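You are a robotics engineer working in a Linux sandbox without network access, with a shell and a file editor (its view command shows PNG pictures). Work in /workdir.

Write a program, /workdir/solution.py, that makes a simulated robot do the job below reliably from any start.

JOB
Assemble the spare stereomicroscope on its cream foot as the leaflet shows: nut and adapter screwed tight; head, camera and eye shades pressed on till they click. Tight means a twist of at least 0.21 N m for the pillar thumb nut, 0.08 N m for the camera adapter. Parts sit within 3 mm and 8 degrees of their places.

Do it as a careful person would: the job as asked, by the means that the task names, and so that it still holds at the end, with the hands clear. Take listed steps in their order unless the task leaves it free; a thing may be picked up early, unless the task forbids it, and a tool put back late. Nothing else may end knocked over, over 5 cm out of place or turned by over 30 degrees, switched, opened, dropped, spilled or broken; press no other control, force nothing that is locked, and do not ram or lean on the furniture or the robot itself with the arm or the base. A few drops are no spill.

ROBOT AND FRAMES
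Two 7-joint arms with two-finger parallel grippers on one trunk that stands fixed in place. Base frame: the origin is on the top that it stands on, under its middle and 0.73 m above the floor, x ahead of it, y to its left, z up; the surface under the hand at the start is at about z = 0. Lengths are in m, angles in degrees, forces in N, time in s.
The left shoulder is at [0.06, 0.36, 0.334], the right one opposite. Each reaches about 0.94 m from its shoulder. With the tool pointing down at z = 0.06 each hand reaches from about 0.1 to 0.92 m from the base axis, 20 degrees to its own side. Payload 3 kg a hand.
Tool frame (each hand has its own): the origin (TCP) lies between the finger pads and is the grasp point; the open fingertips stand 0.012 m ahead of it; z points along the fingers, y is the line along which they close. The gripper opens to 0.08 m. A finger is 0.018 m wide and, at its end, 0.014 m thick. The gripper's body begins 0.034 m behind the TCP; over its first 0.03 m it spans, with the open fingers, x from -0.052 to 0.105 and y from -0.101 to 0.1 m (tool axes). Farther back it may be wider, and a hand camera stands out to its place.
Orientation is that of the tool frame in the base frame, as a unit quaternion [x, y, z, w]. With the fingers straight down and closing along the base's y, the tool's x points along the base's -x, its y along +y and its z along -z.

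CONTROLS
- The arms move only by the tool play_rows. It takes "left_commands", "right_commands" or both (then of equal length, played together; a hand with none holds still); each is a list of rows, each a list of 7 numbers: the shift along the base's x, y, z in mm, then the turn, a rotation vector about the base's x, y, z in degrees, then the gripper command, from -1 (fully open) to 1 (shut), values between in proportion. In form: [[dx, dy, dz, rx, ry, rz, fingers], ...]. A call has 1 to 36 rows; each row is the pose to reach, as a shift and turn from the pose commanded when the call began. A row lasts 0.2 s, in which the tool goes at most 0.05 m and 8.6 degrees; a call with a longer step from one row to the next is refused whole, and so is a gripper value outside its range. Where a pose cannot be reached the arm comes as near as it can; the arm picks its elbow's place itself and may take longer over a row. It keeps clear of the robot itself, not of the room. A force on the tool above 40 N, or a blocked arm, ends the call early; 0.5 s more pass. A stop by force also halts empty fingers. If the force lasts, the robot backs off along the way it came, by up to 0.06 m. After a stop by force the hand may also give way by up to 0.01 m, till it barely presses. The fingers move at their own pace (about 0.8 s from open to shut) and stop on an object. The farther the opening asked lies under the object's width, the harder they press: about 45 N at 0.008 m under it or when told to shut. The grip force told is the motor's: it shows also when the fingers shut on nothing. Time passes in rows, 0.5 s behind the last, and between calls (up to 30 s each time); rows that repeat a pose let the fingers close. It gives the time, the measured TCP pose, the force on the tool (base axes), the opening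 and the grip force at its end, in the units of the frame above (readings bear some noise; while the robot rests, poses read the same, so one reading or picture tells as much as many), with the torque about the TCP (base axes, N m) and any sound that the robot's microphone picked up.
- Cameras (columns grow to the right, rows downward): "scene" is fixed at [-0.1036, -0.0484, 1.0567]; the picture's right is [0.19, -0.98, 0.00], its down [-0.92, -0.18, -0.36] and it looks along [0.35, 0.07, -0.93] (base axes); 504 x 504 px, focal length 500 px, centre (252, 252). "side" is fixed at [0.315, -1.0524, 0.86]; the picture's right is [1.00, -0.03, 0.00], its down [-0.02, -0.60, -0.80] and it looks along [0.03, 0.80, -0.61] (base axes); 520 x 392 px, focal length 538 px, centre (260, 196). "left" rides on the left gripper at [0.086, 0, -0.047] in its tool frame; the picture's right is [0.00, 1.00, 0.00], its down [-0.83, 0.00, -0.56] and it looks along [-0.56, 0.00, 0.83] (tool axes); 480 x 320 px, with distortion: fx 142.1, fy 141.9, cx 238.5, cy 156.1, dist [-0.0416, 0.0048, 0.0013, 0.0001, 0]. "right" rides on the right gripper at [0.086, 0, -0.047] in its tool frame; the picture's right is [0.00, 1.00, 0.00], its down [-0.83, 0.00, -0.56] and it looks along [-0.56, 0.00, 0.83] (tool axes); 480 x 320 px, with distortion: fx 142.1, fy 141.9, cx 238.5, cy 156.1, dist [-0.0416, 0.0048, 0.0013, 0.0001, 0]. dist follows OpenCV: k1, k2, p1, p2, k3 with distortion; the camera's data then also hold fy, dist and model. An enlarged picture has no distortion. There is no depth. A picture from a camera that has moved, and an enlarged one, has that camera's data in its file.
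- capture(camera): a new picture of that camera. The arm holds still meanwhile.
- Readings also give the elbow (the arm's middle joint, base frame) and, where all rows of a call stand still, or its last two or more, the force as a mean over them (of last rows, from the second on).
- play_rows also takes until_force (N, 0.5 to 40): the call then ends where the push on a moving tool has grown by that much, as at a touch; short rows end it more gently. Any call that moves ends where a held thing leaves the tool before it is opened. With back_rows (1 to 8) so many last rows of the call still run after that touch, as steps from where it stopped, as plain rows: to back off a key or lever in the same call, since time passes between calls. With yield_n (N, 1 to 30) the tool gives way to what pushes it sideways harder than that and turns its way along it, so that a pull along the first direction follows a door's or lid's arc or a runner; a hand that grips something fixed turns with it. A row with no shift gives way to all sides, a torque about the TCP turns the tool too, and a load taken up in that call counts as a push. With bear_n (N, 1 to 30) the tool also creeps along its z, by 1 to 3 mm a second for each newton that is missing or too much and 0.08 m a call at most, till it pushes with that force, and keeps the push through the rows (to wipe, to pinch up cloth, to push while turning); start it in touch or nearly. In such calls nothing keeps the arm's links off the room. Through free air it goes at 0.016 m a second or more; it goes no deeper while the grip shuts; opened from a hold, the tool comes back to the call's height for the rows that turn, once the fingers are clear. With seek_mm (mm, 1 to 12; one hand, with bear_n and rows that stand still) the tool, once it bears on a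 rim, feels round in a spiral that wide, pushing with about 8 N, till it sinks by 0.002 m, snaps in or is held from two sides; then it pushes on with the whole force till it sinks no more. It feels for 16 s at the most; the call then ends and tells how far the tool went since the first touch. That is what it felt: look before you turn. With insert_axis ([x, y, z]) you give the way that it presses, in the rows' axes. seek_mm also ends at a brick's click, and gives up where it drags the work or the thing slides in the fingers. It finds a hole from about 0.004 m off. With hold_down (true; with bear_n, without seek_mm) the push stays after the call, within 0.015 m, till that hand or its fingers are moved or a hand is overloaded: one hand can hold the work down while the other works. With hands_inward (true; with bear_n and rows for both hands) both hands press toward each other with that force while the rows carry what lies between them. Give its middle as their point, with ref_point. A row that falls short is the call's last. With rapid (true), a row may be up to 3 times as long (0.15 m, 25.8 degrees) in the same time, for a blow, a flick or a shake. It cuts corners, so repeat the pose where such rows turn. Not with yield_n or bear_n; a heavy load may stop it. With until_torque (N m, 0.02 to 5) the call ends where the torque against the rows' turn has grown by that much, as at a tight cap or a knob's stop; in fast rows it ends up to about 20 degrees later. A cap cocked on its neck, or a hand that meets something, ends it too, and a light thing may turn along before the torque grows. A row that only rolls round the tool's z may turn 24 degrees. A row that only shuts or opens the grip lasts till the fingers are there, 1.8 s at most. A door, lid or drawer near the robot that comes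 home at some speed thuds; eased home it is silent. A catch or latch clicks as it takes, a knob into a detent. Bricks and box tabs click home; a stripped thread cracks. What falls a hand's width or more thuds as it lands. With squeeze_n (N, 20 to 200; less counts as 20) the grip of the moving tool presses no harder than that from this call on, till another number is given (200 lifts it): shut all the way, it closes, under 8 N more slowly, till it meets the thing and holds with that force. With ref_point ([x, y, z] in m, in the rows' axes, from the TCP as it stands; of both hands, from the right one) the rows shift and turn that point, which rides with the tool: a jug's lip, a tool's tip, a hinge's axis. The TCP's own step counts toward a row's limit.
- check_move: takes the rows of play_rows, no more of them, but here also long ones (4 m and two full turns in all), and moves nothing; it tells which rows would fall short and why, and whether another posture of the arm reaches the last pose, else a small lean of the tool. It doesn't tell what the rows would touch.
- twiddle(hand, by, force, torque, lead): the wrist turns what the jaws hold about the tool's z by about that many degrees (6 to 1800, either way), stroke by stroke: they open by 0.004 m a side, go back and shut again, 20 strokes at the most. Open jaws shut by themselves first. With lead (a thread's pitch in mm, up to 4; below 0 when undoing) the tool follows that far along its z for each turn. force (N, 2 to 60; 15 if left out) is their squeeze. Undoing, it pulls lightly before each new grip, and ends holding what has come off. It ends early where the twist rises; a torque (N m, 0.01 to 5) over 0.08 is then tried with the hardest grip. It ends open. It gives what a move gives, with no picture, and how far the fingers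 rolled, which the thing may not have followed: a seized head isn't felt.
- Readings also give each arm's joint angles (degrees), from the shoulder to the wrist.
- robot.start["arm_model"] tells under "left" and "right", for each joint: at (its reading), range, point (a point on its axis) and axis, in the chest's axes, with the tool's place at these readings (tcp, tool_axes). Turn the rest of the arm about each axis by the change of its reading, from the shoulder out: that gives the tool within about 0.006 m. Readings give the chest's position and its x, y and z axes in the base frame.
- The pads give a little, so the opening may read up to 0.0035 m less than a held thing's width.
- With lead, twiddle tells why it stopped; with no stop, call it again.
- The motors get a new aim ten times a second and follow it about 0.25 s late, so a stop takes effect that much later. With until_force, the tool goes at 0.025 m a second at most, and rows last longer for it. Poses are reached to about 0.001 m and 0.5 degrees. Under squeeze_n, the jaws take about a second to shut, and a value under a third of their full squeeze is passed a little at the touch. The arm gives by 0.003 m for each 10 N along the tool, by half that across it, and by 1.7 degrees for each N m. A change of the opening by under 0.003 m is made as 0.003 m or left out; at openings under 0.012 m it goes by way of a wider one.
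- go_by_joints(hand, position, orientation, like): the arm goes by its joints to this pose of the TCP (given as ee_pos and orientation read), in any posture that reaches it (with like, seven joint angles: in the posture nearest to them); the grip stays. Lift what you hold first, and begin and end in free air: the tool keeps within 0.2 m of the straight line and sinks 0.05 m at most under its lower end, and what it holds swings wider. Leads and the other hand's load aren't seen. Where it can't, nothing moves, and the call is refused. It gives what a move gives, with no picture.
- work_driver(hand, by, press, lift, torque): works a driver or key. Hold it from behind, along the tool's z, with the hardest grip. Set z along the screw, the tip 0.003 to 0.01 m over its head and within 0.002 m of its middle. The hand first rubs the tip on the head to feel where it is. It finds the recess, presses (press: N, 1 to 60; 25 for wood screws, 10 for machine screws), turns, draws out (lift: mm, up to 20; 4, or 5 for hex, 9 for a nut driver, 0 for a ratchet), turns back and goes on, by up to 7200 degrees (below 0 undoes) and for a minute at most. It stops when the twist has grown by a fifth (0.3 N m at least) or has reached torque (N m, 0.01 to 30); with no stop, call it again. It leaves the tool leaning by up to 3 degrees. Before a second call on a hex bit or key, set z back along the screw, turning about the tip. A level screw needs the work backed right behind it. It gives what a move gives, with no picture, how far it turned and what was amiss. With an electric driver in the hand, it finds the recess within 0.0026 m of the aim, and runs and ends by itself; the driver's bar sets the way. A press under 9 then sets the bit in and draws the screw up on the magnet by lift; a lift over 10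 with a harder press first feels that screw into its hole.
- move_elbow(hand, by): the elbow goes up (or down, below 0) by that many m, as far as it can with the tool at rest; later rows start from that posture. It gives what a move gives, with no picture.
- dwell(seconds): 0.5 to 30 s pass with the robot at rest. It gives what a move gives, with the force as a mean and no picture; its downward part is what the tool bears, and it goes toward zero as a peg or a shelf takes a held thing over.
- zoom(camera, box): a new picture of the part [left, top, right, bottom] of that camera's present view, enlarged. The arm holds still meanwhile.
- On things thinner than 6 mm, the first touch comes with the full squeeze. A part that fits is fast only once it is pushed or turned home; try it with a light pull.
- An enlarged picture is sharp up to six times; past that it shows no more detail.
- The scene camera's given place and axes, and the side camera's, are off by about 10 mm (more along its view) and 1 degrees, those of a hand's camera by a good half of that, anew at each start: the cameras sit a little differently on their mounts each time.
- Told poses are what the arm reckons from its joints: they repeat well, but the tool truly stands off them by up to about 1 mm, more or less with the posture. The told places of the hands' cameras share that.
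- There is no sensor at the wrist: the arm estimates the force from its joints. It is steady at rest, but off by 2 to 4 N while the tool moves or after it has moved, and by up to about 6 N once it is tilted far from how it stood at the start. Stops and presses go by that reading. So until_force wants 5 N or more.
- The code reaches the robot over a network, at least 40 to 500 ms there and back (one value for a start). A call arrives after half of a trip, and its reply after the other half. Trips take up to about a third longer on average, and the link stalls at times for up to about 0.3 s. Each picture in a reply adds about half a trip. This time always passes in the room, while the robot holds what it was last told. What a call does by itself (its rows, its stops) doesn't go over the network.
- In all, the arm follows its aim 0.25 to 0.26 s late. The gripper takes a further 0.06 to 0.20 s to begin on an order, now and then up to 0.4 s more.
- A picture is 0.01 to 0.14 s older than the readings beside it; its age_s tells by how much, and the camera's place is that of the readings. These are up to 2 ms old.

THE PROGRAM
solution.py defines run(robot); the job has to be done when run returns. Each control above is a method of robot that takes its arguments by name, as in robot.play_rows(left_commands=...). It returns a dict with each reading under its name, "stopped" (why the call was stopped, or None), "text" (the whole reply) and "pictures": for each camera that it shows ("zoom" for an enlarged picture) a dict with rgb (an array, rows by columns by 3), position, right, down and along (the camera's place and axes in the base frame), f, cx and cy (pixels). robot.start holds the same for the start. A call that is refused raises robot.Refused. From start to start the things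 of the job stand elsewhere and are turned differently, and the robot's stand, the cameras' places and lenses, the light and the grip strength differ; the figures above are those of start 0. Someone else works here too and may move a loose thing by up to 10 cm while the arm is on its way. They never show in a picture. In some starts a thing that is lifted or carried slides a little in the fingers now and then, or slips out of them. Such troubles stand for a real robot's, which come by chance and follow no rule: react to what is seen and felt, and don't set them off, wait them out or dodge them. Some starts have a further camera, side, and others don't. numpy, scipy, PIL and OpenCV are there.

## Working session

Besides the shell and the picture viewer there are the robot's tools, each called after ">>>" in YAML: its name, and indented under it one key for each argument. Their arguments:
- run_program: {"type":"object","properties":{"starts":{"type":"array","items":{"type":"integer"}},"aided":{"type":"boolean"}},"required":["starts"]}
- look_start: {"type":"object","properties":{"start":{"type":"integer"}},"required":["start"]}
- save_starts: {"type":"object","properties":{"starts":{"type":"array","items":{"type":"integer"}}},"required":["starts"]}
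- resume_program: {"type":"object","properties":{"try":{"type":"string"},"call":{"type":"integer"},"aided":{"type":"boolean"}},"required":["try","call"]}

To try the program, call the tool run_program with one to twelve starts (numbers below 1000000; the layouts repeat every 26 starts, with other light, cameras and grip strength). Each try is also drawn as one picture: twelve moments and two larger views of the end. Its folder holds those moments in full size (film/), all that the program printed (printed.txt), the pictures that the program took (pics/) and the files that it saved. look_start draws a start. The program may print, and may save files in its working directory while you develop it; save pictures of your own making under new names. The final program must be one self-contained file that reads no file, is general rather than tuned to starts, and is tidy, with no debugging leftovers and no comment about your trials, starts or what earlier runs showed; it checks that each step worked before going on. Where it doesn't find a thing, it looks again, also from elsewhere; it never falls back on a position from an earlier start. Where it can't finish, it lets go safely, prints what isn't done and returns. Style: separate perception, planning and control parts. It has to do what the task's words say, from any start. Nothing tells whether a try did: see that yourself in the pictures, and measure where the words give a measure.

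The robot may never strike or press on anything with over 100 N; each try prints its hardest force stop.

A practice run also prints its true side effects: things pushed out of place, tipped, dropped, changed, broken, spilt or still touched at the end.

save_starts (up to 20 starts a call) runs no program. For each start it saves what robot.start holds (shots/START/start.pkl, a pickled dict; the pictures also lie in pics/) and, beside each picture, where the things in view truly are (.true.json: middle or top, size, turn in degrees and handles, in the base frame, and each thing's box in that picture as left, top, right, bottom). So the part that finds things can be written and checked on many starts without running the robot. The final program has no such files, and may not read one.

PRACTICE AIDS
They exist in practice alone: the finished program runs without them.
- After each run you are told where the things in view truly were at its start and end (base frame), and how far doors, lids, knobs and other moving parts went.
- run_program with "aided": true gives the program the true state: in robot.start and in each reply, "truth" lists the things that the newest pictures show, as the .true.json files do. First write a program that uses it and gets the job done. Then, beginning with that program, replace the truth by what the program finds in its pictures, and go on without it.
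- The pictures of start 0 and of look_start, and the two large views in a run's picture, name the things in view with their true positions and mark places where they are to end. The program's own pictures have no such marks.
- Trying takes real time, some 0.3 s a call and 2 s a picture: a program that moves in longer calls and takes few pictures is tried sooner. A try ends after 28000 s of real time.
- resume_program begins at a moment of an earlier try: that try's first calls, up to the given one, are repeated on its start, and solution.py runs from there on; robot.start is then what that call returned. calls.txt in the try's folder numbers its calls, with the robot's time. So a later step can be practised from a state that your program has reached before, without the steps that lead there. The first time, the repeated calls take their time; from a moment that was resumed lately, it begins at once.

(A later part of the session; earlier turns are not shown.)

```bash
cd /workdir; cat src/f_control.py src/c_vision.py
```

```text
# ======================================================================================
# Control: one arm with its gripper
# ======================================================================================

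FULLY_OPEN = 0.08


class Link:
    """Passes calls to the robot, keeps its newest readings and counts the clicks that it hears."""

    def __init__(self, robot):
        self.robot, self.reading, self.clicks = robot, robot.start, 0

    def call(self, name, **arguments):
        try:
            reply = getattr(self.robot, name)(**arguments)
        except self.robot.Refused as refusal:
            raise Trouble(f"{name} was refused: {refusal}") from refusal
        if "left_ee_pos" in reply:
            self.reading = reply
        self.clicks += any(sound in str(reply.get("heard")) for sound in ("snap", "click"))
        return reply


class Arm:
    """Moves one arm by rows and keeps track of the pose that it was last told."""

    def __init__(self, link, hand):
        self.link, self.hand = link, hand
        self.kinematics = Kinematics(hand, link.robot.start)
        self.aim = self.pose
        self.asked_opening = FULLY_OPEN

    def read(self, name):
        return np.array(self.link.reading[f"{self.hand}_{name}"], float)

    @property
    def pose(self):
        pose = shift(*self.read("ee_pos"))
        pose[:3, :3] = Rotation.from_quat(self.read("orientation")).as_matrix()
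        return pose

    @property
    def posture(self):
        return self.read("joint angles")

    @property
    def opening(self):
        return float(self.read("width"))

    @property
    def force(self):
        return self.read("wrist_force")

    def play(self, path, **options):
        """Plays up to 36 poses as rows. Returns the reply, with "halt": why it ended early, or None."""
        fingers = 1 - 2 * self.asked_opening / FULLY_OPEN
        rows = [[*(pose - self.aim)[:3, 3] / MM, *rotation_between(self.aim, pose), fingers] for pose in path]
        reply = self.link.call("play_rows", **{f"{self.hand}_commands": np.round(rows, 4).tolist()}, **options)
        reply["halt"] = reply["stopped"] or next((key for key in reply if "out of reach" in key), None)
        if "bear_n" in options or "yield_n" in options or (reply["halt"] and "until_force" not in options):
            self.aim = self.pose
        elif reply["halt"]:
            self.aim = min(fine_path([self.aim, *path], 0.2 * MM), key=lambda pose: gap(pose, self.pose))
        else:
            self.aim = path[-1]
        return reply

    def follow(self, path, **options):
        """Goes along a path of any length; raises Trouble if it is held up."""
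        path = fine_path([self.aim, *path], 0.048, 8.4)[1:]
        for chunk in np.array_split(np.array(path), (len(path) + 35) // 36):
            halt = self.play(list(chunk), **options)["halt"]
            if halt:
                raise Surprise(f"the {self.hand} arm was held up: {halt}")

    def move(self, pose, step=0.03, **options):
        self.follow(fine_path([self.aim, pose], step, 7.0)[1:], **options)

    def steered(self, pose):
        """The aim that takes the tool to a pose if it goes on lagging behind its aim as it does now."""
        aim = turn(*rotation_between(self.pose, self.aim)) @ pose
        aim[:3, 3] = pose[:3, 3] + (self.aim - self.pose)[:3, 3]
        return aim

    def take_posture(self, posture):
        """Swings the elbow round to a posture that holds the tool where it is."""
        if np.abs(posture - self.posture).max() > 4:
            reply = self.link.call("go_by_joints", hand=self.hand, position=self.aim[:3, 3].tolist(), like=posture.tolist(),
                                   orientation=Rotation.from_matrix(self.aim[:3, :3]).as_quat().tolist())
            if reply["stopped"]:
                self.aim = self.pose
                raise Surprise(f"the {self.hand} arm was held up: {reply['stopped']}")

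    def feel(self, pose, force, step=0.003):
        """Goes slowly toward a pose till the push has grown by `force`. Returns the reply."""
        aim = self.steered(pose)
        return self.play(fine_path([self.aim, aim], max(step, gap(self.aim, aim) / 35))[1:], until_force=force)

    def touch(self, pose, force, step=0.003):
        """Feels toward a pose till it is reached or a second stop at the same place shows something in the way."""
        for attempt in range(5):
            before = self.pose
            if not self.feel(pose, force, step)["halt"] or (attempt and gap(before, self.pose) < 1.5 * MM):
                return

    def seek(self, way, force=8):
        """Bears along a direction and feels round for the hole."""
        self.play([self.aim] * 2, bear_n=force, seek_mm=3, insert_axis=way.tolist())

    def twiddle(self, degrees, torque, pitch):
        """Screws down what lies between the jaws, by so many degrees at most. Tells whether the torque was reached."""
        for _ in range(12):
            reply = self.link.call("twiddle", hand=self.hand, by=float(np.clip(degrees, 180, 900)), force=25,
                                   torque=torque, lead=pitch)
            self.aim, self.asked_opening = self.pose, self.opening
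            degrees -= reply["fingers rolled"]
            if "torque asked for" in (reply["stopped"] or ""):
                return True
            if degrees <= 0:
                break
        return False

    def open(self, opening=FULLY_OPEN):
        self.asked_opening = min(opening, FULLY_OPEN)
        self.play([self.aim])

    def close(self):
        self.asked_opening = 0.0
        self.play([self.aim] * 3, squeeze_n=60)

    def grasps(self, width):
        return -4.5 * MM < self.opening - width < 2 * MM
# ======================================================================================
# Perception: fitting solids to the edges in a picture
# ======================================================================================

def camera_pose(picture):
    pose = shift(*picture["position"])
    pose[:3, :3] = Rotation.from_matrix(np.array([picture["right"], picture["down"], picture["along"]]).T).as_matrix()
    return pose


def lookup(image, pixels):
    """Interpolates an image at an array of (column, row) places; 0 outside it."""
    grid = np.asarray(pixels, np.float32).reshape(len(pixels), -1, 2) - 0.5
    return cv2.remap(image, grid, None, cv2.INTER_LINEAR).reshape(np.shape(pixels)[:-1] + image.shape[2:])


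class View:
    """An undistorted picture with the camera's pose. `cover` lists solids, in the base frame, that hide things.

    A stitched picture may have gaps: its "known" mask tells which pixels hold something.
    """
    DIRECTIONS = 8

    def __init__(self, picture, pose, cover=(), wood=None):
        self.pose, self.cover, self.wood = pose, list(cover), wood
        self.focal, self.centre = picture["f"], np.array([picture["cx"], picture["cy"]])
        self.rgb = cv2.GaussianBlur(picture["rgb"].astype(np.float32), (0, 0), 0.8)
        self.size = np.array(self.rgb.shape[1::-1])
        known = picture.get("known", np.ones(self.rgb.shape[:2], np.uint8))
        self.known = cv2.erode(known, np.ones((9, 9), np.uint8), borderValue=0) > 0
        self.slopes = [cv2.Sobel(self.rgb, -1, *order, scale=1 / 8) * self.known[..., None] for order in ((1, 0), (0, 1))]
        grain = np.median(np.sqrt((self.slopes[0] ** 2 + self.slopes[1] ** 2).sum(axis=2))[self.known])
        self.faint = 1.5 * grain + 1.0
        self.edge_maps = {}

    @property
    def eye(self):
        return self.pose[:3, 3]

    def behind(self, solids):
        """The same view with more cover."""
        twin = copy.copy(self)
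        twin.cover = self.cover + list(solids)
        return twin

    def project(self, points):
        local = transform(inverse(self.pose), points)
        return self.centre + self.focal * local[..., :2] / np.maximum(local[..., 2:], 1e-3)

    def shows(self, pixels):
        places = np.clip(pixels, 0, self.size - 1).astype(int)
        return self.known[places[..., 1], places[..., 0]]

    def on_level(self, pixels, height=0.0):
        """Where the rays through these pixels meet a level plane."""
        flat = (np.asarray(pixels, float) - self.centre) / self.focal
        rays = np.concatenate([flat, np.ones_like(flat[..., :1])], axis=-1) @ self.pose[:3, :3].T
        return self.eye + rays * (height - self.eye[2]) / np.minimum(rays[..., 2:], -1e-3)

    def pixel_size(self, point):
        return transform(inverse(self.pose), point)[2] / self.focal

    def clarity(self, slope):
        """From 0 for no edge to 1 for a plain one."""
        return slope ** 2 / (slope ** 2 + self.faint ** 2)

    def edge_map(self, spread):
        """For each direction, how plain an edge that runs across it is within `spread` pixels of each pixel."""
        if spread not in self.edge_maps:
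            across, down = self.slopes
            xx, xy, yy = ((a * b).sum(axis=2) for a, b in ((across, across), (across, down), (down, down)))
            xx, xy, yy = (cv2.GaussianBlur(term, (0, 0), 0.8) for term in (xx, xy, yy))
            slope = np.sqrt(np.hypot(xx - yy, 2 * xy))
            plain = self.clarity(slope / 2) * (slope >= 0.6 * cv2.dilate(slope, np.ones((5, 5), np.uint8)))
            doubled = np.arctan2(2 * xy, xx - yy)
            disc = cv2.getStructuringElement(cv2.MORPH_ELLIPSE, (2 * spread + 1,) * 2)
            maps = [plain * np.maximum(np.cos(doubled - 2 * np.pi * k / self.DIRECTIONS), 0) ** 3
                    for k in range(self.DIRECTIONS)]
            self.edge_maps[spread] = np.array([cv2.GaussianBlur(cv2.dilate(m, disc), (0, 0), spread / 2 + 0.5)
                                               for m in maps])
        return self.edge_maps[spread]

    def colouring(self, paints):
        """For each of the paints, how well each pixel matches it, from 0 to 1."""
        red, green, blue = np.moveaxis(np.log(self.rgb + 8) - self.wood, -1, 0)
        level = (red + green + blue) / 3
        return np.array([np.clip(np.minimum(level - least, greatest - level) / 0.3 + 0.5, 0, 1)
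                         / (1 + (np.hypot(red - green - redness, blue - green - blueness) / stray) ** 4)
                         for redness, blueness, stray, least, greatest in paints.values()], np.float32)

    @cached_property
    def foreground(self):
        """How unlike both the wood and the mat each pixel is. Where those two meet counts as ground."""
        grounds = self.colouring(GROUNDS)
        seam = np.minimum(*(cv2.dilate(ground, np.ones((7, 7), np.uint8)) for ground in grounds[:2]))
        return 1 - np.maximum(grounds.max(axis=0), seam)

    @cached_property
    def paint_maps(self):
        return self.colouring(PAINTS) * self.foreground

    def open_pixels(self):
        """Which pixels hold something other than the cover."""
        mask = self.known.astype(np.uint8)
        for solid in self.cover:
            corners = solid.corners(10 * MM)
            corners[:, 2] = np.minimum(corners[:, 2], self.eye[2] - 0.02)
            cv2.fillConvexPoly(mask, cv2.convexHull(self.project(corners).astype(np.int32)), 0)
        return mask > 0

    def patches(self, kind, pose):
        """Points on the faces that a part turns to the camera (base frame), and their paints."""
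        points, paints = kind.skin
        points = transform(pose, points)
        order = np.argsort(np.linalg.norm(points - self.eye, axis=1))
        cell = 1.9 * kind.grain / self.pixel_size(transform(pose, kind.centre))
        nearest = order[np.unique(self.project(points[order]) // cell @ (1, 1000), return_index=True)[1]]
        return points[nearest], paints[nearest]

    def colour_match(self, part):
        """How well the visible faces of a part match its paints, from 0 to 1."""
        points, paints = self.patches(part.kind, part.pose)
        seen = self.unhidden([], np.eye(4), points)
        columns, rows = self.project(points[seen]).astype(int).T
        return self.paint_maps[paints[seen], rows, columns].sum() / max(len(rows), 1)

    def unhidden(self, solids, pose, points):
        """Which of a part's points (part frame) are in the picture and not hidden."""
        seen = self.shows(self.project(transform(pose, points)))
        eye = transform(inverse(pose), self.eye)
        for solid in list(solids) + placed(self.cover, inverse(pose)):
            seen[seen] = ~solid.hides(points[seen], eye)
        return seen

    def outline(self, solids, pose, spacing=7):
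        """The visible edge points of a part (part frame), with their pixels and the edges' normals there."""
        eye = transform(inverse(pose), self.eye)
        step = spacing * self.pixel_size(transform(pose @ solids[0].at, (0, 0, solids[0].top)))
        points, tangents = (np.concatenate(group) for group in zip(*(s.edges(eye, abs(step)) for s in solids)))
        seen = self.unhidden(solids, pose, points)
        points, tangents = points[seen], tangents[seen]
        pixels = self.project(transform(pose, points))
        along = unit(self.project(transform(pose, points + 0.1 * MM * tangents)) - pixels)
        return points, pixels, along[:, ::-1] * (1, -1)

    def nearest_edges(self, pixels, normals, reach):
        """How far along each normal the likeliest edge lies, and how plain it is."""
        offsets = np.arange(-reach - 1, reach + 1.1, 0.5)
        tangents = normals[:, ::-1] * (1, -1)
        probes = (pixels[:, None, None] + offsets[:, None, None] * normals[:, None, None]
                  + np.array([-2, 0, 2])[:, None] * tangents[:, None, None])
        across, down = (lookup(slope, probes).mean(axis=2) for slope in self.slopes)
        slope, sideways = (np.linalg.norm(across * v[:, None, :1] + down * v[:, None, 1:], axis=2)
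                           for v in (normals, tangents))
        before, middle, after = slope[:, :-2], slope[:, 1:-1], slope[:, 2:]
        plain = self.clarity(np.maximum(middle - 1.5 * sideways[:, 1:-1], 0)) * ((middle > before) & (middle >= after))
        pick = np.arange(len(pixels)), (plain * middle ** 0.3 * np.exp(-(offsets[1:-1] / reach) ** 2)).argmax(axis=1)
        bend = np.minimum(before[pick] - 2 * middle[pick] + after[pick], -1e-6)
        return offsets[1:-1][pick[1]] + np.clip(0.25 * (before[pick] - after[pick]) / bend, -0.5, 0.5), plain[pick]


def camera_matrix(picture):
    return np.array([[picture["f"], 0, picture["cx"] - 0.5], [0, picture["f"], picture["cy"] - 0.5], [0, 0, 1]])


def stitched(pictures, low, high):
    """Joins pictures taken from one place into one that looks straight down, a pixel to each mm of the table."""
    x, y, z = pictures[0]["position"]
    size = tuple(int(side / MM) for side in np.subtract(high, low)[::-1])
    whole = dict(position=(x, y, z), right=(0, -1, 0), down=(-1, 0, 0), along=(0, 0, -1),
                 f=z / MM, cx=(high[1] - y) / MM, cy=(high[0] - x) / MM)
    rays = camera_pose(whole)[:3, :3] @ np.linalg.inv(camera_matrix(whole))
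    total = np.zeros(size[::-1] + (4,), np.float32)
    for picture in pictures:
        rgb = picture["rgb"].astype(np.float32)
        weight = np.outer(*(np.hanning(side) + 0.01 for side in rgb.shape[:2])).astype(np.float32)[..., None]
        warp = camera_matrix(picture) @ camera_pose(picture)[:3, :3].T @ rays
        total += cv2.warpPerspective(np.dstack([rgb * weight, weight]), warp, size,
                                     flags=cv2.INTER_LINEAR | cv2.WARP_INVERSE_MAP)
    weight = total[..., 3:]
    return dict(whole, rgb=(total[..., :3] / np.maximum(weight, 1e-6)).astype(np.uint8),
                known=(weight[..., 0] > 5e-5).astype(np.uint8))


@dataclass
class Fit:
    pose: np.ndarray
    support: float = 0.0                # the share of the visible edges that the pictures bear out
    information: np.ndarray = None      # inverse covariance of a shift (m) and turn (radians) in the part frame


def nudged(pose, twist):
    return pose @ shift(*twist[:3]) @ turn(*np.degrees(twist[3:]))


def twist_between(start, end):
    change = inverse(start) @ end
    return np.append(change[:3, 3], np.radians(rotation_between(np.eye(4), change)))


def search(view, solids, poses, reach, axes=((1, 0, 0), (0, 1, 0))):
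    """The pose that best lines up with the edges, among these poses shifted by up to `reach` along two axes."""
    best = Fit(poses[0], -1.0)
    for pose in poses:
        points, pixels, normals = view.outline(solids, pose, spacing=10)
        if len(points) < 8:
            continue
        every = len(points) // 160 + 1
        points, pixels, normals = transform(pose, points[::every]), pixels[::every], normals[::every]
        pixel = view.pixel_size(points.mean(axis=0))
        spread = int(np.clip(reach / pixel / 30, 1, 4))
        count = int(min(reach / pixel / spread / 1.5, 30)) + 1
        steps = np.linspace(-reach, reach, 2 * count + 1)
        shifts = np.stack(np.meshgrid(steps, steps), axis=-1).reshape(-1, 2)
        flow = np.array([view.project(points + MM * np.array(axis)) - pixels for axis in axes]) / MM
        places = (pixels + (shifts @ flow.reshape(2, -1)).reshape(len(shifts), -1, 2)).astype(int)
        places = np.clip(places, 0, view.size - 1)
        bins = np.round(np.arctan2(normals[:, 1], normals[:, 0]) / np.pi * View.DIRECTIONS).astype(int)
        scores = view.edge_map(spread)[bins % View.DIRECTIONS, places[..., 1], places[..., 0]].mean(axis=1)
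        if scores.max() > best.support:
            best = Fit(shift(*shifts[scores.argmax()] @ np.array(axes)) @ pose, float(scores.max()))
    return best


def refine(views, solids, pose, doubt, prior=None, reaches=(5, 4, 3, 2, 1.5, 1.5)):
    """Pulls a part's edges onto those in the views.

    `doubt` tells how far the pose may differ from `prior`: along the part's axes in mm, about them in degrees.
    """
    prior = pose if prior is None else prior
    stiffness = np.diag(1 / np.append(np.multiply(doubt[:3], MM), np.radians(doubt[3:])) ** 2)
    fit = Fit(pose, 0.0, stiffness)
    for reach in reaches:
        rows, misses, plain = [], [], []
        for view in views:
            points, pixels, normals = view.outline(solids, fit.pose)
            if len(points) < 8:
                continue
            offsets, clarity = view.nearest_edges(pixels, normals, reach)
            flow = np.array([view.project(transform(fit.pose, points + 0.1 * MM * axis)) - pixels for axis in np.eye(3)])
            lever = np.einsum("anp,np->na", flow, normals) / (0.1 * MM)
            rows.append(np.hstack([lever, np.cross(points, lever)]))
            misses.append(offsets)
            plain.append(clarity)
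        if not rows:
            return Fit(fit.pose, 0.0, stiffness)
        rows, misses, plain = np.concatenate(rows), np.concatenate(misses), np.concatenate(plain)
        step, pull = np.zeros(6), stiffness @ twist_between(fit.pose, prior)
        for _ in range(4):
            weights = 0.5 * plain / (1 + ((misses - rows @ step) / (0.35 * reach)) ** 2) ** 2
            information = (rows.T * weights) @ rows
            step = np.linalg.solve(information + stiffness, (rows.T * weights) @ misses + pull)
        support = float(np.mean(plain * (np.abs(misses - rows @ step) < 1.0)))
        fit = Fit(nudged(fit.pose, step), support, information)
    return fit


def relocate(views, part, doubt, frame=None, reach=0.0, swings=(0,), axes=((1, 0, 0), (0, 1, 0))):
    """Finds a part near where it was thought to be. Its freedom is told along and about the axes of `frame`:
    `doubt` as for refine, and a search by `reach` along two axes and by `swings` about the third."""
    frame = shift(*part.centre) if frame is None else frame
    relative = inverse(frame) @ part.pose
    solids, start = placed(part.kind.solids, relative), frame
    if reach:
        poses = [frame @ turn(*swing * np.cross(*axes)) for swing in swings]
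        start = search(views[-1], solids, poses, reach, np.array(axes) @ frame[:3, :3].T).pose
    fit = refine(views, solids, start, doubt)
    return Fit(fit.pose @ relative, fit.support, fit.information)
```

```bash
cd /workdir; cat src/e_planning.py; cat /tmp/b.txt | tail -12
```

```text
# ======================================================================================
# Planning: clearances, postures and routes
# ======================================================================================

@dataclass
class Block:
    """An obstacle: a rectangle of half sides `core`, grown by `radius`, +-`half` high in its pose."""
    pose: np.ndarray
    core: tuple
    radius: float
    half: float


def post(x, y, radius, bottom, top):
    return Block(shift(x, y, (bottom + top) / 2), (0, 0), radius, (top - bottom) / 2)


def block_round(solid):
    return Block(solid.at @ shift(z=(solid.top + solid.bottom) / 2), solid.core, solid.radius, (solid.top - solid.bottom) / 2)


def box(low, high, frame=np.eye(4)):
    half = np.subtract(high, low) / 2
    return Block(frame @ shift(*np.add(low, half)), half[:2], 0.0, half[2])


class Obstacles:
    FAR = 0.06

    def __init__(self, blocks):
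        self.inverses = np.array([inverse(b.pose) for b in blocks])
        self.centres = np.array([b.pose[:3, 3] for b in blocks])
        self.sizes = np.array([[*b.core, b.radius, b.half] for b in blocks])
        self.bounds = np.hypot(np.hypot(*self.sizes.T[:2]) + self.sizes[:, 2], self.sizes[:, 3])

    def clearance(self, centres, radii):
        """The least gap, up to FAR, between the blocks and each set of balls (last axes: ball, xyz)."""
        points = centres.reshape(-1, 3)
        radii = np.broadcast_to(radii, centres.shape[:-1]).ravel()
        squares = (points ** 2).sum(1)[:, None] - 2 * points @ self.centres.T + (self.centres ** 2).sum(1)
        ball, block = np.nonzero(squares < (self.bounds + radii.max() + self.FAR) ** 2)
        local = np.abs(np.einsum("nij,nj->ni", self.inverses[block, :3, :3], points[ball])
                       + self.inverses[block, :3, 3])
        sizes = self.sizes[block]
        outside = local[:, :2] - sizes[:, :2]
        across = np.hypot(*np.maximum(outside, 0).T) + np.minimum(outside.max(1), 0) - sizes[:, 2]
        along = local[:, 2] - sizes[:, 3]
        gaps = (np.hypot(np.maximum(across, 0), np.maximum(along, 0))
                + np.minimum(np.maximum(across, along), 0) - radii[ball])
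        least = np.full(len(points), self.FAR)
        np.minimum.at(least, ball, gaps)
        return least.reshape(centres.shape[:-1]).min(axis=-1)


# The room round the arms' bases that the robot keeps its grippers' bodies out of.
BERTHS = Obstacles([replace(block_round(solid), radius=solid.radius + 0.024) for solid in ARM_BASES])

# Balls that cover the right arm's links (the left arm is its mirror image): link, centre in its frame, radius.
LINK_BALLS = np.array([
    (0, 0, 0, -0.14, 0.06), (0, 0, 0, -0.07, 0.065), (0, 0, 0.075, 0, 0.062), (0, 0, -0.075, 0, 0.062),
    (1, 0, -0.07, 0, 0.068), (1, 0, -0.13, 0, 0.06), (1, 0, -0.19, 0, 0.058),
    (2, 0, 0, -0.07, 0.06), (2, 0.04, 0, -0.03, 0.065), (3, 0, 0, 0.058, 0.062), (3, 0, 0, -0.058, 0.062),
    (3, -0.05, 0.035, 0, 0.064), (3, -0.0825, 0.08, 0, 0.06), (3, -0.0825, 0.14, 0, 0.06),
    (4, 0, 0.015, -0.19, 0.06), (4, 0, 0.06, -0.14, 0.045), (4, 0, 0.08, -0.08, 0.045), (4, 0, 0.075, 0, 0.06),
    (5, 0, 0, 0, 0.06), (5, 0.045, 0, 0, 0.058), (5, 0.088, 0.045, 0, 0.052), (5, 0.088, -0.02, 0, 0.052),
    (6, 0, 0, 0.075, 0.055)])
LINK_OF_BALL, LINK_RADII = LINK_BALLS[:, 0].astype(int), LINK_BALLS[:, 4]

# Balls that cover the gripper's body and its camera: centre in the tool frame, radius.
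HAND_BALLS = np.array(
    [(x, y, -0.052, 0.018) for x in (-0.008, 0.008) for y in np.linspace(-0.086, 0.086, 13)]
    + [(0, y, -0.09, 0.036) for y in np.linspace(-0.07, 0.07, 5)]
    + [(-0.038, y, z, 0.018) for y in (-0.015, 0.015) for z in (-0.055, -0.08)]
    + [(0.089, 0, -0.057, 0.023), (0.058, 0, -0.08, 0.016), (0, 0, -0.125, 0.046)])


def hand_balls(opening):
    """The balls of the gripper with its fingers at this opening."""
    finger = np.array([(x, y, z, 0.004) for x in (-0.0055, 0.0055) for y in (0.004, 0.0105) for z in (0.008, -0.003)]
                      + [(x, 0.001, 0.011, 0.001) for x in (-0.008, 0.008)]
                      + [(0, 0.016, -0.014, 0.009), (0, 0.023, -0.026, 0.01)])
    finger[:, 1] += opening / 2
    return np.vstack([HAND_BALLS, finger, finger * (1, -1, 1, 1)])


def link_centres(frames, side):
    local = LINK_BALLS[:, 1:4].copy()
    local[LINK_OF_BALL == 4, 1] *= side
    links = np.take(frames, LINK_OF_BALL, axis=-3)
    return np.einsum("...bij,bj->...bi", links[..., :3, :3], local) + links[..., :3, 3]


def arm_solids(kinematics, posture):
    """Solids round an arm's links."""
    centres = link_centres(kinematics.frames(posture), kinematics.side)
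    return [rod("robot", radius / MM, -radius / MM, radius / MM, at=shift(*centre))
            for centre, radius in zip(centres, LINK_RADII)]


def carried(tools, balls):
    """The centres of balls that ride with the tool, for any array of tool poses."""
    return balls[:, :3] @ np.swapaxes(tools[..., :3, :3], -1, -2) + tools[..., None, :3, 3]


def fine_path(poses, step=0.025, swing=10.0):
    path = [poses[0]]
    for start, end in zip(poses, poses[1:]):
        count = int(max(gap(start, end) / step, np.linalg.norm(rotation_between(start, end)) / swing)) + 1
        path += [blend(start, end, (index + 1) / count) for index in range(count)]
    return path


def thinned(poses, step=0.035, swing=7.0):
    """Keeps of a dense path, without its first pose, as few poses as the length of a row allows."""
    kept = [poses[0]]
    for pose, following in zip(poses[1:], poses[2:]):
        if gap(kept[-1], following) > step or np.linalg.norm(rotation_between(kept[-1], following)) > swing:
            kept.append(pose)
    return kept[1:] + [poses[-1]]


def shortfall(value, comfortable):
    """0 where a margin is comfortable, rising to 1 where none is left."""
    return np.clip(1 - value / comfortable, 0, 1) ** 2


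PARKED = np.array([0.0, -45.0, 0.0, 120.0, 0.0, 105.0, 0.0])
RAISED = np.array([0.0, -15.0, 0.0, 120.0, 0.0, 75.0, 0.0])


def raised(posture, share):
    """A posture that keeps the arm's and the hand's headings but is partly lifted into free air."""
    high = RAISED.copy()
    high[0], high[6] = posture[0] + posture[2], posture[6]
    return posture + share * (high - posture)


class Planner:
    """Plans for one arm among obstacles that stand still. It foresees the postures that rows lead to."""

    def __init__(self, kinematics, blocks):
        self.kinematics = kinematics
        self.obstacles = Obstacles(blocks)

    def arm_clearance(self, postures):
        """The least gap of the links to the room, and of the wrist and hand to the arm itself."""
        frames = self.kinematics.frames(postures)
        centres = link_centres(frames, self.kinematics.side)
        moving, outer, inner = LINK_OF_BALL > 1, LINK_OF_BALL > 4, LINK_OF_BALL < 2
        room = self.obstacles.clearance(centres[:, moving], LINK_RADII[moving])
        table = (centres[:, moving, 2] - LINK_RADII[moving]).min(axis=1)
        far = np.concatenate([centres[:, outer], carried(frames[:, -1], HAND_BALLS)], axis=1)
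        apart = np.linalg.norm(far[:, :, None] - centres[:, None, inner], axis=-1)
        itself = apart - np.append(LINK_RADII[outer], HAND_BALLS[:, 3])[:, None] - LINK_RADII[inner]
        return np.minimum(np.minimum(room, table), itself.min(axis=(1, 2)) - 0.015)

    def hand_clearance(self, tools, balls):
        """The least gap of the gripper to the obstacles; below 0 too where it would meet the table."""
        centres = carried(np.asarray(tools), balls)
        table = (centres[..., 2] - balls[:, 3]).min(axis=-1) - MM
        room, bulky = self.obstacles.clearance(centres, balls[:, 3]), balls[:, 3] > 0.015
        if bulky.any():
            radii = balls[bulky, 3] + 7 * MM * (balls[bulky, 0] < 0.05)
            room = np.minimum(room, BERTHS.clearance(centres[..., bulky, :], radii))
        return np.where(table < 0, table, room)

    def foresee(self, postures, path):
        """The run of postures along a path of tool poses from each posture, and how far the joints can follow it."""
        runs, counts = np.repeat(postures[:, None], len(path), axis=1), np.zeros(len(postures), int)
        for index, pose in enumerate(path):
            moved, reached = self.kinematics.track(postures, pose)
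            counts += ((counts == index) & reached & (np.abs(moved - postures).max(axis=1) < 25)
                       & (self.kinematics.slack(moved) > 1))
            if counts.max() <= index:
                break
            postures = runs[:, index] = np.where(counts[:, None] > index, moved, postures)
        return runs, counts

    def strain(self, runs):
        """How awkward each run of postures is: near a joint's end, an obstacle or full stretch. Infinite if unsafe."""
        slack = self.kinematics.slack(runs).min(axis=1)
        room = self.arm_clearance(runs.reshape(-1, 7)).reshape(len(runs), -1).min(axis=1)
        strain = 4 * shortfall(slack, 16) + 5 * shortfall(room, 0.05) + 3 * shortfall(runs[..., 3].min(axis=1) - 25, 40)
        return np.where((slack > 2.5) & (room > 0.005), strain, np.inf)

    def best_run(self, path):
        """The cost of the least awkward run of postures along a path of tool poses, and that run."""
        postures = self.kinematics.postures(path[0], 2.0)
        postures = postures[self.kinematics.slack(postures) > 2.5]
        if not len(postures):
            return np.inf, None
        elbows = self.kinematics.frames(postures)[:, 3, 2, 3]
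        oddness = 20 * (elbows.max() - elbows) + ((postures[:, 2::2] / (70, 130, 200)) ** 2).sum(axis=1)
        chosen = []
        for index in np.argsort(oddness)[:np.count_nonzero(oddness < 8)]:
            if len(chosen) < 10 and (np.abs(postures[chosen] - postures[index]).max(axis=1) > 15).all():
                chosen.append(index)
        if not chosen:
            return np.inf, None
        runs, counts = self.foresee(postures[chosen], path)
        costs = np.where(counts == len(path), self.strain(runs) + oddness[chosen], np.inf)
        return float(costs.min()), runs[costs.argmin()]


def leg(start, end):
    """The postures on the straight way from one posture to another, without the first."""
    return np.linspace(start, end, int(np.abs(end - start).max() / 2.5) + 2)[1:]


class Router:
    """Finds a way through free air from one posture to the pose of another. Gaps may be small only near its ends."""
    MARGIN, DRIFT = 0.025, 20.0

    def __init__(self, planner, start, goal, balls):
        self.planner, self.kinematics, self.balls = planner, planner.kinematics, balls
        self.ends = np.array([start, goal])
        tools = self.kinematics.tool(self.ends)
        self.marks = carried(tools, balls[::8])
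        self.hand_gaps, self.arm_gaps = self.hand_gap(tools) - 0.002, planner.arm_clearance(self.ends) - 0.01
        self.random = np.random.default_rng(0)

    def hand_gap(self, tools):
        table = (carried(tools, self.balls)[..., 2] - self.balls[:, 3]).min(axis=-1)
        return np.minimum(self.planner.hand_clearance(tools, self.balls), table)

    def free(self, postures):
        tools = self.kinematics.tool(postures)
        away = np.abs(carried(tools, self.balls[::8])[:, None] - self.marks).max(axis=(2, 3))
        hand, arm = (np.minimum((gaps + 0.1 * away).min(axis=1), self.MARGIN) for gaps in (self.hand_gaps, self.arm_gaps))
        return (self.hand_gap(tools) > hand) & (self.planner.arm_clearance(postures) > arm)

    def sample(self):
        posture = raised(self.ends[0] + self.random.random() * (self.ends[1] - self.ends[0]), self.random.random())
        posture += self.random.normal(0, 1, 7) * (20, 18, 3, 18, 15, 22, 40)
        return np.clip(posture, self.kinematics.low + 8, self.kinematics.high - 8)

    def grow(self, tree, target):
        """Lengthens the nearest branch of a tree toward a posture. Tells whether it got there."""
        branch = min(tree, key=lambda branch: (np.abs(branch[-1] - target) * (3, 3, 3, 3, 1, 2, 1)).sum())
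        postures = leg(branch[-1], target)
        count = np.append(self.free(postures), False).argmin()
        tree += [branch + [postures[index]] for index in range((count - 1) % 8, count, 8)]
        return count == len(postures)

    def seedling(self, posture):
        """A tree whose branches lead straight away from a posture: up, ahead, and back along the fingers."""
        tool, tree = self.kinematics.tool(posture), [[posture]]
        for way in (UP, unit(UP + (1, 0, 0)), np.array([1, 0, 0]), -tool[:3, 2]):
            path = [along(tool, way, length) for length in np.arange(0.02, 0.25, 0.02)]
            (run,), (count,) = self.planner.foresee(posture[None], path)
            count = min(count, np.append(self.free(run), False).argmin())
            tree += [[posture, *run[:end]] for end in range(count, 0, -4)]
        return tree

    def explore(self):
        """Corner postures of a free way, found by growing a tree from each end; None if the trees do not meet."""
        trees = [self.seedling(posture) for posture in self.ends]
        for attempt in range(250):
            one, other = trees[attempt % 2], trees[1 - attempt % 2]
            self.grow(one, self.sample())
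            if self.grow(other, one[-1][-1]):
                return trees[0][-1] + trees[1][-1][::-1]
        return None

    def shortened(self, corners):
        kept = [0]
        while kept[-1] < len(corners) - 1:
            kept.append(next((index for index in range(len(corners) - 1, kept[-1] + 1, -1)
                              if self.free(leg(corners[kept[-1]], corners[index])).all()), kept[-1] + 1))
        return [corners[index] for index in kept]

    def candidates(self):
        start, goal = self.ends
        for first, last in ((0, 0), (0.3, 0.3), (0, 0.5), (0.5, 0), (0.6, 0.6), (1, 1)):
            yield [start, raised(start, first), raised(goal, last), goal]
        for corners in filter(None, (self.explore() for _ in range(5))):
            yield self.shortened(corners)

    def stages(self, postures):
        """Cuts a way where rows would let the elbow drift off it. Each stage is its tool poses and its last posture."""
        stages = []
        while len(postures) > 1 and len(stages) < 8:
            tools = self.kinematics.tool(postures)
            (foreseen,), (count,) = self.planner.foresee(postures[:1], tools[1:])
            if not count:
                return None
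            foreseen = foreseen[:count]
            close = np.abs(foreseen - postures[1:count + 1]).max(axis=1) < self.DRIFT
            count = max(np.append(close & self.free(foreseen), False).argmin(), 1)
            stages.append((thinned(tools[:count + 1]), postures[count]))
            postures = postures[count:]
        return stages if len(postures) == 1 else None

    def way(self):
        """The stages of a free way, or None."""
        for corners in self.candidates():
            postures = np.vstack([corners[0], *map(leg, corners, corners[1:])])
            stages = self.free(postures).all() and self.stages(postures)
            if stages:
                return stages
        return None
binocular head [-0.    0.96  0.29] ['seat8 (1s)', 'seat9 (0s)']
binocular head [-0. -1.  0.] ['STUCK (2s)', 'STUCK (2s)']
binocular head [1. 0. 0.] ['seat7 (0s)', 'seat11 (1s)']
binocular head [-1.  0.  0.] ['seat8 (1s)', 'seat12 (2s)']
binocular head [-0.   -0.86 -0.52] ['up0.0/9 STUCK (3s)', 'up0.0/7 STUCK (5s)']
binocular head [-0.    0.5  -0.87] ['up0.0/7 seat6 (11s)', 'up0.0/7 seat12 (26s)']
binocular head [-0.   -0.41 -0.91] ['up0.0/7 seat6 (20s)', 'up0.0/9 seat6 (17s)']
camera adapter [0. 0. 1.] ['seat5 (0s)', 'seat5 (1s)']
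camera adapter [1. 0. 0.] ['seat5 (0s)', 'seat5 (0s)']
camera adapter [-0.  0. -1.] ['up0.0/6 seat4 (61s)', 'up0.0/6 seat4 (68s)']
camera [0. 0. 1.] ['seat1 (1s)', 'seat1 (1s)']
camera [1. 0. 0.] ['seat6 (3s)', 'seat5 (0s)']
```

```bash
cd /workdir; pkill -f t_rests; tail -8 /tmp/b.txt | cut -c1-150; cat dev/ed.py dev/st.py dev/log.py dev/s.sh; sed -n 1,200p dev/sim.py
```

```text
camera [0. 0. 1.] ['seat1 (1s)', 'seat1 (1s)']
camera [1. 0. 0.] ['seat6 (3s)', 'seat5 (0s)']
camera [-0.  0. -1.] ['up0.0/6 seat4 (86s)', 'up0.0/6 seat4 (79s)']
eyepiece [0. 0. 1.] ['seat1 (0s)', 'seat1 (1s)']
eyepiece [ 1.    0.   -0.01] ['seat6 (1s)', 'seat6 (2s)']
eyepiece [-0.  0. -1.] ['up-0.0/5 seat5 (79s)', 'up-0.0/6 seat5 (78s)']
eye shade [0. 0. 1.] ['seat1 (1s)', 'seat1 (1s)']
eye shade [0.99 0.   0.14] ['seat6 (1s)', 'seat5 (0s)']
def sub(f,a,b):
    f='/workdir/'+f; s=open(f).read(); assert s.count(a)==1,(f,a[:60],s.count(a)); open(f,'w').write(s.replace(a,b))
def between(f,a,b,new):
    f='/workdir/'+f; s=open(f).read(); assert s.count(a)==1,(f,a[:60],s.count(a)); i=s.index(a); j=s.index(b,i+len(a)) if b else len(s); open(f,'w').write(s[:i]+new+s[j:])
# load a run's final state into the kinematic mock
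__name__='x'; exec(open('/workdir/dev/sim.py').read())
_w=open('/workdir/dev/why.py').read(); exec(_w[_w.index('def why'):_w.index('for a in sys')])
def state(run,n):
    S=pickle.load(open(f'runs/{run:03d}_start{n}/state.pkl','rb')); j=make(n); b=j.bench
    b.fitted=[Part(KN[k],p) for k,p in S['fitted']]; b.loose=[Part(KN[k],p) for k,p in S['loose']]; b.fixtures=[Part(KN[k],p) for k,p in S['fixtures']]; b.room=walls(*S['top']); return j
def explain(j,part,grips_,dock):
    for h,pl in j.mover.planners(part).items():
        C=Counter()
        for g in grips_: why(pl,g,dock,C)
        print('  ',h,dict(C))


# ---- development logging ----
import pickle,time,sys,traceback
np.set_printoptions(suppress=True,linewidth=220,precision=2)
def tw(T): t=twist_between(np.eye(4),T); return np.append(t[:3]/MM,np.degrees(t[3:])).round(1)
LOG=[]; NC=[0]; FULL=open('detail.txt','w'); SHEETS=[]; JOB=[None]
def say(*a): print(*a,file=FULL,flush=True)
_print=print
def print(*a,**k):
    if 'file' not in k: _print('!!',*a,file=FULL,flush=True)
    _print(*a,**k)
_vi=View.__init__
def _init(s,picture,pose,cover=(),wood=None):
    _vi(s,picture,pose,cover,wood); s.id=len(LOG)
    LOG.append(dict(tag=f'{len(LOG)}',jpg=cv2.imencode('.png',picture['rgb'])[1],f=s.focal,cx=s.centre[0],cy=s.centre[1],pose=pose,items={},wood=wood,known=picture.get('known'),call=NC[0],fits=[]))
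View.__init__=_init
_rel=relocate
def relocate(views,part,doubt,frame=None,reach=0.0,swings=(0,),axes=((1,0,0),(0,1,0))):
    f=_rel(views,part,doubt,frame,reach,swings,axes); who=sys._getframe(1).f_code.co_name
    if who not in('sharpen',):
        fr=shift(*part.centre) if frame is None else frame
        say(f'    v{views[-1].id}',who,part.kind.name,tw(inverse(fr)@f.pose@inverse(part.pose)@fr),round(f.support,2),'col %.2f'%views[-1].colour_match(part) if who=='bears_out' else '')
        e=LOG[views[-1].id]; e['fits'].append((who,part.kind.name,part.pose.copy(),f.pose.copy(),f.support,frame))
        if part.kind.name!='assembly': e['items'][part.kind.name]=f.pose
    return f
_call=Link.call
def call(s,name,**kw):
    NC[0]+=1
    try: r=_call(s,name,**kw)
    except Trouble as t: say('      #',NC[0],t); raise
    std=('stops so far','head pan, tilt','arm_model','stopped','text','t','pictures','truth','halt')
    ex={k:v for k,v in r.items() if k not in std and not any(k.endswith(e) for e in('ee_pos','orientation','wrist_force','wrist_torque','width','gripper_force','joint angles','elbow','chest position','chest axes',"tool's z of",'of its own','mean force','pressing with')) and not k.startswith('stopped in')}
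    st=r.get('stopped') or ''
    if 'changed by as much' in st: st=''
    if ex or st: say('      #',NC[0],name,st[:160],ex)
    return r
Link.call=call
def wrap_method(cls,name,before=None,after=None):
    orig=getattr(cls,name)
    def f(s,*a,**k):
        if before: before(s,*a,**k)
        r=orig(s,*a,**k)
        if after: after(s,r,*a,**k)
        return r
    setattr(cls,name,f)
CUR=[None]
def where(arm):
    j=JOB[0]; load=j.mover.loads[arm.hand]
    if load and CUR[0] and j.mover.exits[arm.hand] is not None: return tw(inverse(j.bench.seat(CUR[0])@load.place.turn)@arm.pose@load.in_tool)
    return ''
wrap_method(Arm,'feel',after=lambda s,r,pose,force,*a: say('    feel',NC[0],force,'HALT' if r['halt'] else 'free',where(s) if len(where(s)) else tw(inverse(pose)@s.pose),s.force))
wrap_method(Arm,'seek',after=lambda s,r,*a: say('    seek',NC[0],where(s),s.force))
wrap_method(Arm,'close',after=lambda s,r: say('    closed',NC[0],round(s.opening*1000,1),s.read('gripper_force')))
def start_step(s,step):
    CUR[0]=step; say('== step',LEAFLET.index(step),step.kind.name,'call',NC[0],'t',s.mover.link.reading['t'],'foot',tw(s.bench.foot.pose)[[0,1,5]],'head',round(s.bench.head_turn,1))
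wrap_method(Job,'do',before=start_step)
wrap_method(Handler,'pick',before=lambda s,T,part,step: say('  pick',T.hand,(part.centre*1000).round(),'up %.2f'%part.pose[2,2],'grip',tw(T.grip.tool@FINGERS_DOWN),'cost %.1f %.1f %.1f'%(T.cost,T.pick.cost,T.place.cost),T.pick.posture.round(),T.place.posture.round()))
wrap_method(Handler,'steady_head',before=lambda s,h,g,a,o: say('  steady',h,tw(g.tool@FINGERS_DOWN),round(a.cost,1),a.posture.round()))
wrap_method(Handler,'screw',before=lambda s,h,a,*r: say('  screw',h,round(a.cost,1),a.posture.round()))
wrap_method(Handler,'set_down',before=lambda s,h: say('  set down',h,tw(s.mover.loads[h].place.dock.pose)))
wrap_method(Observer,'find_on_seat',after=lambda s,r,view,step: say('  ON SEAT',step.kind.name,tw(inverse(s.bench.seat(step))@s.bench.perched.pose)))
wrap_method(HandCamera,'calibrate',after=lambda s,r,S,foot: len(S)>4 and say('  miss',len(S),round(r*1000,1)))
wrap_method(Surveyor,'follow_microscope',after=lambda s,r,*a: say('follow',r,tw(s.bench.foot.pose)))
wrap_method(Observer,'head_offset',after=lambda s,r: say('HEAD OFFSET',tw(r)))
wrap_method(Surveyor,'calibrate',after=lambda s,r,h: say('cal',h,r,tw(s.cameras[h].correction),tw(s.bench.foot.pose)))
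def loose(s,r,*a): say('loose',len(s.bench.loose),[(p.kind.name,*(p.centre[:2]*1000).round().astype(int).tolist()) for p in s.bench.loose if not a or p.pose[2,2]<.9],'missing',[k.name for k in s.missing()],'top',s.top.ravel(),'easel',[tw(p.pose)[[0,1,5]] for p in s.bench.fixtures[1:]])
wrap_method(Surveyor,'explore',after=loose); wrap_method(Surveyor,'update',after=loose)
wrap_method(Mover,'route',after=lambda s,r,h,q: (not r or np.abs(s.arms[h].posture-q).max()>6) and say('  ROUTE',h,r,s.arms[h].posture.round(),q.round()))
def run(robot):
    j=JOB[0]=Job(robot); t=time.process_time()
    try: j.run()
    except Exception: print(traceback.format_exc()[-1500:])
    finally:
        pickle.dump(LOG,open('log.pkl','wb')); b=j.bench
        pickle.dump(dict(fitted=[(p.kind.name,p.pose) for p in b.fitted],loose=[(p.kind.name,p.pose) for p in b.loose],fixtures=[(p.kind.name,p.pose) for p in b.fixtures],top=j.surveyor.top,cor={h:c.correction for h,c in j.observer.cameras.items()}),open('state.pkl','wb'))
        print('calls',NC[0],'t',j.mover.link.reading['t'],'cpu',round(time.process_time()-t))
#!/bin/bash
# s.sh run : short digest of a run's log
for f in /workdir/runs/$(printf %03d $1)_start*/detail.txt; do echo $f; grep -a "^!!\|^cal\|^follow\|HEAD OFF\|set down\|seek\|twiddle\|ROUTE.*False\|      # [0-9]* [a-z_]* [a-z]" $f | sed -E 's/ +/ /g; s/the commanded pose is now the measured one//; s/the (left|right) tool went since the first touch/went/; s/stopped in row . \((left|right) hand\)//' | cut -c1-${W:-130}; 
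awk '/^== step/{s=$3} /bears_out/{n=NF; if($(n-2)<0.4||$n<0.4) printf "[%s %s %s %s] ",s,$1,$(n-2),$n} END{print ""}' $f; done
# kinematic dry run of the whole job with perfect knowledge
exec(open('/workdir/dev/show.py').read().split("if __name__")[0])
import time,traceback
LAY=pickle.load(open('dev/layouts.pkl','rb'))
class Mock:
    class Refused(Exception): pass
    def __init__(s,i):
        s.start=pickle.load(open(f'/workdir/shots/{i%13}/start.pkl','rb')); s.s=dict(s.start,stopped=None); s.k={h:Kinematics(h,s.start) for h in HANDS}; s.resets=0; s.rows=0; s.width=.03
        for h in HANDS: s.setq(h,PARKED)
        s.start.update(s.s)
    def setq(s,h,q):
        T=s.k[h].tool(np.array(q)); s.s=dict(s.s); s.s[h+'_joint angles']=list(q); s.s[h+'_ee_pos']=list(T[:3,3]); s.s[h+'_orientation']=list(Rotation.from_matrix(T[:3,:3]).as_quat()); return s.s
    def go_by_joints(s,hand,position,orientation,like):
        s.resets+=1; T=shift(*position); T[:3,:3]=Rotation.from_quat(orientation).as_matrix(); return dict(s.setq(hand,s.k[hand].track(np.array(like)[None],T)[0][0]))
    def play_rows(s,left_commands=None,right_commands=None,**kw):
        for h,rows in(('left',left_commands),('right',right_commands)):
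            if rows:
                q=np.array(s.s[h+'_joint angles'])[None]; T0=s.k[h].tool(q[0]); s.rows+=len(rows)
                for r in rows:
                    T=turn(*r[3:6])@T0; T[:3,3]=T0[:3,3]+np.array(r[:3])/1000; q,_=s.k[h].track(q,T)
                    if s.k[h].slack(q[0])<0: print('    LIMIT',h,q[0].round()); return dict(s.s,stopped='limit')
                s.setq(h,q[0]); s.s[h+'_width']=.04*(1-rows[-1][6]) or s.width
        return dict(s.s)
    def twiddle(s,**kw): return dict(s.s,stopped='torque asked for',**{'fingers rolled':100})
Observer.look=lambda *a:None
for m in('find_loose','find_assembly','find_seat'): setattr(Observer,m,lambda *a:None)
def fos(s,v,step):
    b=s.bench
    if not b.perched: b.perched=Part(step.kind,b.seat(step)@mm(z=step.stop*(step.action=='screw')))
Observer.find_on_seat=fos
_screw=Handler.screw
def screw(s,h,a,step): r=_screw(s,h,a,step); s.bench.perched.pose=s.bench.seat(step); return r
Handler.screw=screw
_grasp=Handler.grasp
def grasp(s,hand,grip,name): s.link.robot.width=grip.width; _grasp(s,hand,grip,name)
Handler.grasp=grasp
Handler.press=lambda *a:None
OUT=[]
_pick=Handler.pick
def pick(s,T,part,step):
    OUT.append(f"{part.kind.name[:5]}{T.hand[0].upper()}{T.cost:.0f}"+('r' if T.place.dock.pose[2,3]<.1 and np.linalg.norm(T.place.dock.pose[:2,3]-s.bench.foot.pose[:2,3])>.08 else '')); ORIG[part.kind]=ORIG.get(part.kind,[])+[Part(part.kind,part.pose.copy())]; LAST[0]=part
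    if VERB: print('  pick',part.kind.name,T.hand,(part.centre*1000).round(),'grip',tw(T.grip.tool@FINGERS_DOWN),'cost %.1f %.1f %.1f'%(T.cost,T.pick.cost,T.place.cost),T.pick.posture.round(),T.place.posture.round())
    _pick(s,T,part,step)
Handler.pick=pick
ORIG={}; LAST=[None]; VERB=os.environ.get('V')
def search(s,kind):
    if kind in s.missing(): s.bench.loose.append(LAST[0])
Surveyor.review=search
_st=Handler.steady_head
def st(s,h,g,a,o): OUT.append(f"HOLD{h[0].upper()}{a.cost:.0f}/{g.tool[0,3]*1000:.0f}/{angle_between(g.tool[:3,2],-UP):.0f}"); _st(s,h,g,a,o)
Handler.steady_head=st
def make(n):
    L=LAY[n%13]; j=Job(Mock(n)); b=j.bench; b.room=walls(*L['top']); j.surveyor.top=L['top']; b.fixtures.append(Part(EASEL,L['easel'])); b.fitted=[Part(FOOT,L['foot'].copy())]; b.loose=[Part(KN[k],p.copy()) for k,p in L['loose']]
    return j
def assembled(n,count):
    j=make(n); b=j.bench
    for st_ in LEAFLET[:count]:
        b.loose.remove(next(p for p in b.loose if p.kind is st_.kind)); b.fitted.append(Part(st_.kind,b.seat(st_)))
    return j
if __name__=='__main__' and len(sys.argv)>1:
  for n in map(int,sys.argv[1:]):
    j=make(n); OUT.clear(); t=time.time(); Job.ATTEMPTS=3
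    for step in LEAFLET:
        try: j.do(step)
        except Trouble as e:
            OUT.append('FAIL:'+step.kind.name); b=j.bench
            for h in HANDS: j.mover.loads[h]=None; j.mover.exits[h]=None; j.mover.link.reading=j.mover.link.robot.setq(h,PARKED); j.mover.arms[h].aim=j.mover.arms[h].pose
            j.mover.steadying=None
            if step.kind not in j.surveyor.missing() and not b.perched: b.loose.remove(next(p for p in b.loose if p.kind is step.kind))
            b.perched=None; b.fitted.append(Part(step.kind,b.seat(step)))
    print(n,' '.join(OUT),'resets',j.mover.link.robot.resets,'rows',j.mover.link.robot.rows,round(time.time()-t),'s',flush=True)
```

```bash
cd /workdir; grep -a -B3 "left the tool" runs/0[3]*/detail.txt | grep -a "pick\|closed\|#" | cut -c1-190 | head -40; ls runs | tail -12; cat dev/exp_under.py | head -40; cat mk.sh; cat dev/pic.py
```

```text
runs/036_start1/detail.txt-    closed 289 29.8 32.6
runs/036_start1/detail.txt:      # 290 play_rows stopped in row 7 (right hand): the held thing left the tool; the commanded pose is now the measured one {}
runs/036_start1/detail.txt-    closed 351 34.2 31.7
runs/036_start1/detail.txt:      # 352 play_rows stopped in row 4 (left hand): the held thing left the tool; the commanded pose is now the measured one {}
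runs/036_start1/detail.txt-    closed 432 30.4 32.1
runs/036_start1/detail.txt:      # 434 play_rows stopped in row 5 (right hand): the held thing left the tool; the commanded pose is now the measured one {'heard': 'thud'}
runs/036_start1/detail.txt-    closed 676 37.2 31.6
runs/036_start1/detail.txt:      # 677 play_rows stopped in row 7 (right hand): the held thing left the tool; the commanded pose is now the measured one {}
runs/036_start3/detail.txt-    closed 522 55.6 30.0
runs/036_start3/detail.txt:      # 523 play_rows stopped in row 7 (left hand): the held thing left the tool; the commanded pose is now the measured one {}
031_start1
031_start2
032_start1
033_start1
034_start0
035_start0
036_start1
036_start2
036_start3
037_start0
038_start0
039_start0

def _run(s):
    s.surveyor.explore(); m=s.mover
    for kind in (COLLAR,WHEEL,ZOOM_RING,LIGHT,SHADE,CAMERA,EYEPIECE,OBJECTIVE,HEAD,FOCUS_ARM):
      for tries in range(2):
        try:
            part=next(p for p in s.bench.loose if p.kind is kind); step=next(x for x in LEAFLET if x.kind is kind)
            T=best_transfer(m.planners(part),kind.grips,table_dock(part),[table_dock(Part(kind,part.pose.copy()))],lambda *a:0)
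            if not T: break
            s.pick(T,part,step); h=T.hand; o=other_hand(h); sg=1 if h=='left' else -1
            ok=m.visit(h,[shift(.42,sg*.06,.36)@turn(z=b)@turn(x=-sg*90)@FINGERS_DOWN@turn(z=r) for r in (0,180,90,-90) for b in (0,)])
            m.steadying=h; load=m.loads[h]; pose=m.arms[h].pose@load.in_tool; c=transform(pose,(0,0,0.003))
            for slant,side in ((80,0),(55,0)):
                if m.visit(o,[s.observer.cameras[o].aimed(c,d,sg*90+side+a,slant,lean) for d in (.15,.18) for a in (0,-20,20) for lean in (30,15,45)]):
                    v=s.observer.cameras[o].look(transform(pose,kind.centre),kind.radius+.008); LOG[v.id]['items'][kind.name]=pose; say('UNDER',kind.name,v.id)
            m.steadying=None; s.handler.set_down(h); break
        except Trouble as t:
            print(kind.name,t); m.steadying=None; s.free_hands(); s.surveyor.review(kind)
Job.run=_run
#!/bin/bash
cd /workdir; cat src/[a-l]_*.py "$@" > solution.py; python3 -m pyflakes solution.py 2>/dev/null | head; python3 -c "import runpy; runpy.run_path('solution.py')"; rm -f detail.txt
# pic.py run start id[,id..] [cols] [scale] [raw]
exec(open('/workdir/dev/show.py').read().split("if __name__")[0])
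L=pickle.load(open(f'runs/{int(sys.argv[1]):03d}_start{sys.argv[2]}/log.pkl','rb')); ims=[]
for i in sys.argv[3].split(','):
    e=dict(L[int(i)]); e['rgb']=cv2.imdecode(e['jpg'],1); e.pop('known')
    if len(sys.argv)>6: e['items']={}
    im=overlay(e,float(sys.argv[5]) if len(sys.argv)>5 else 1); ims.append(im)
montage(ims,int(sys.argv[4]) if len(sys.argv)>4 else 3,'m.png')
```

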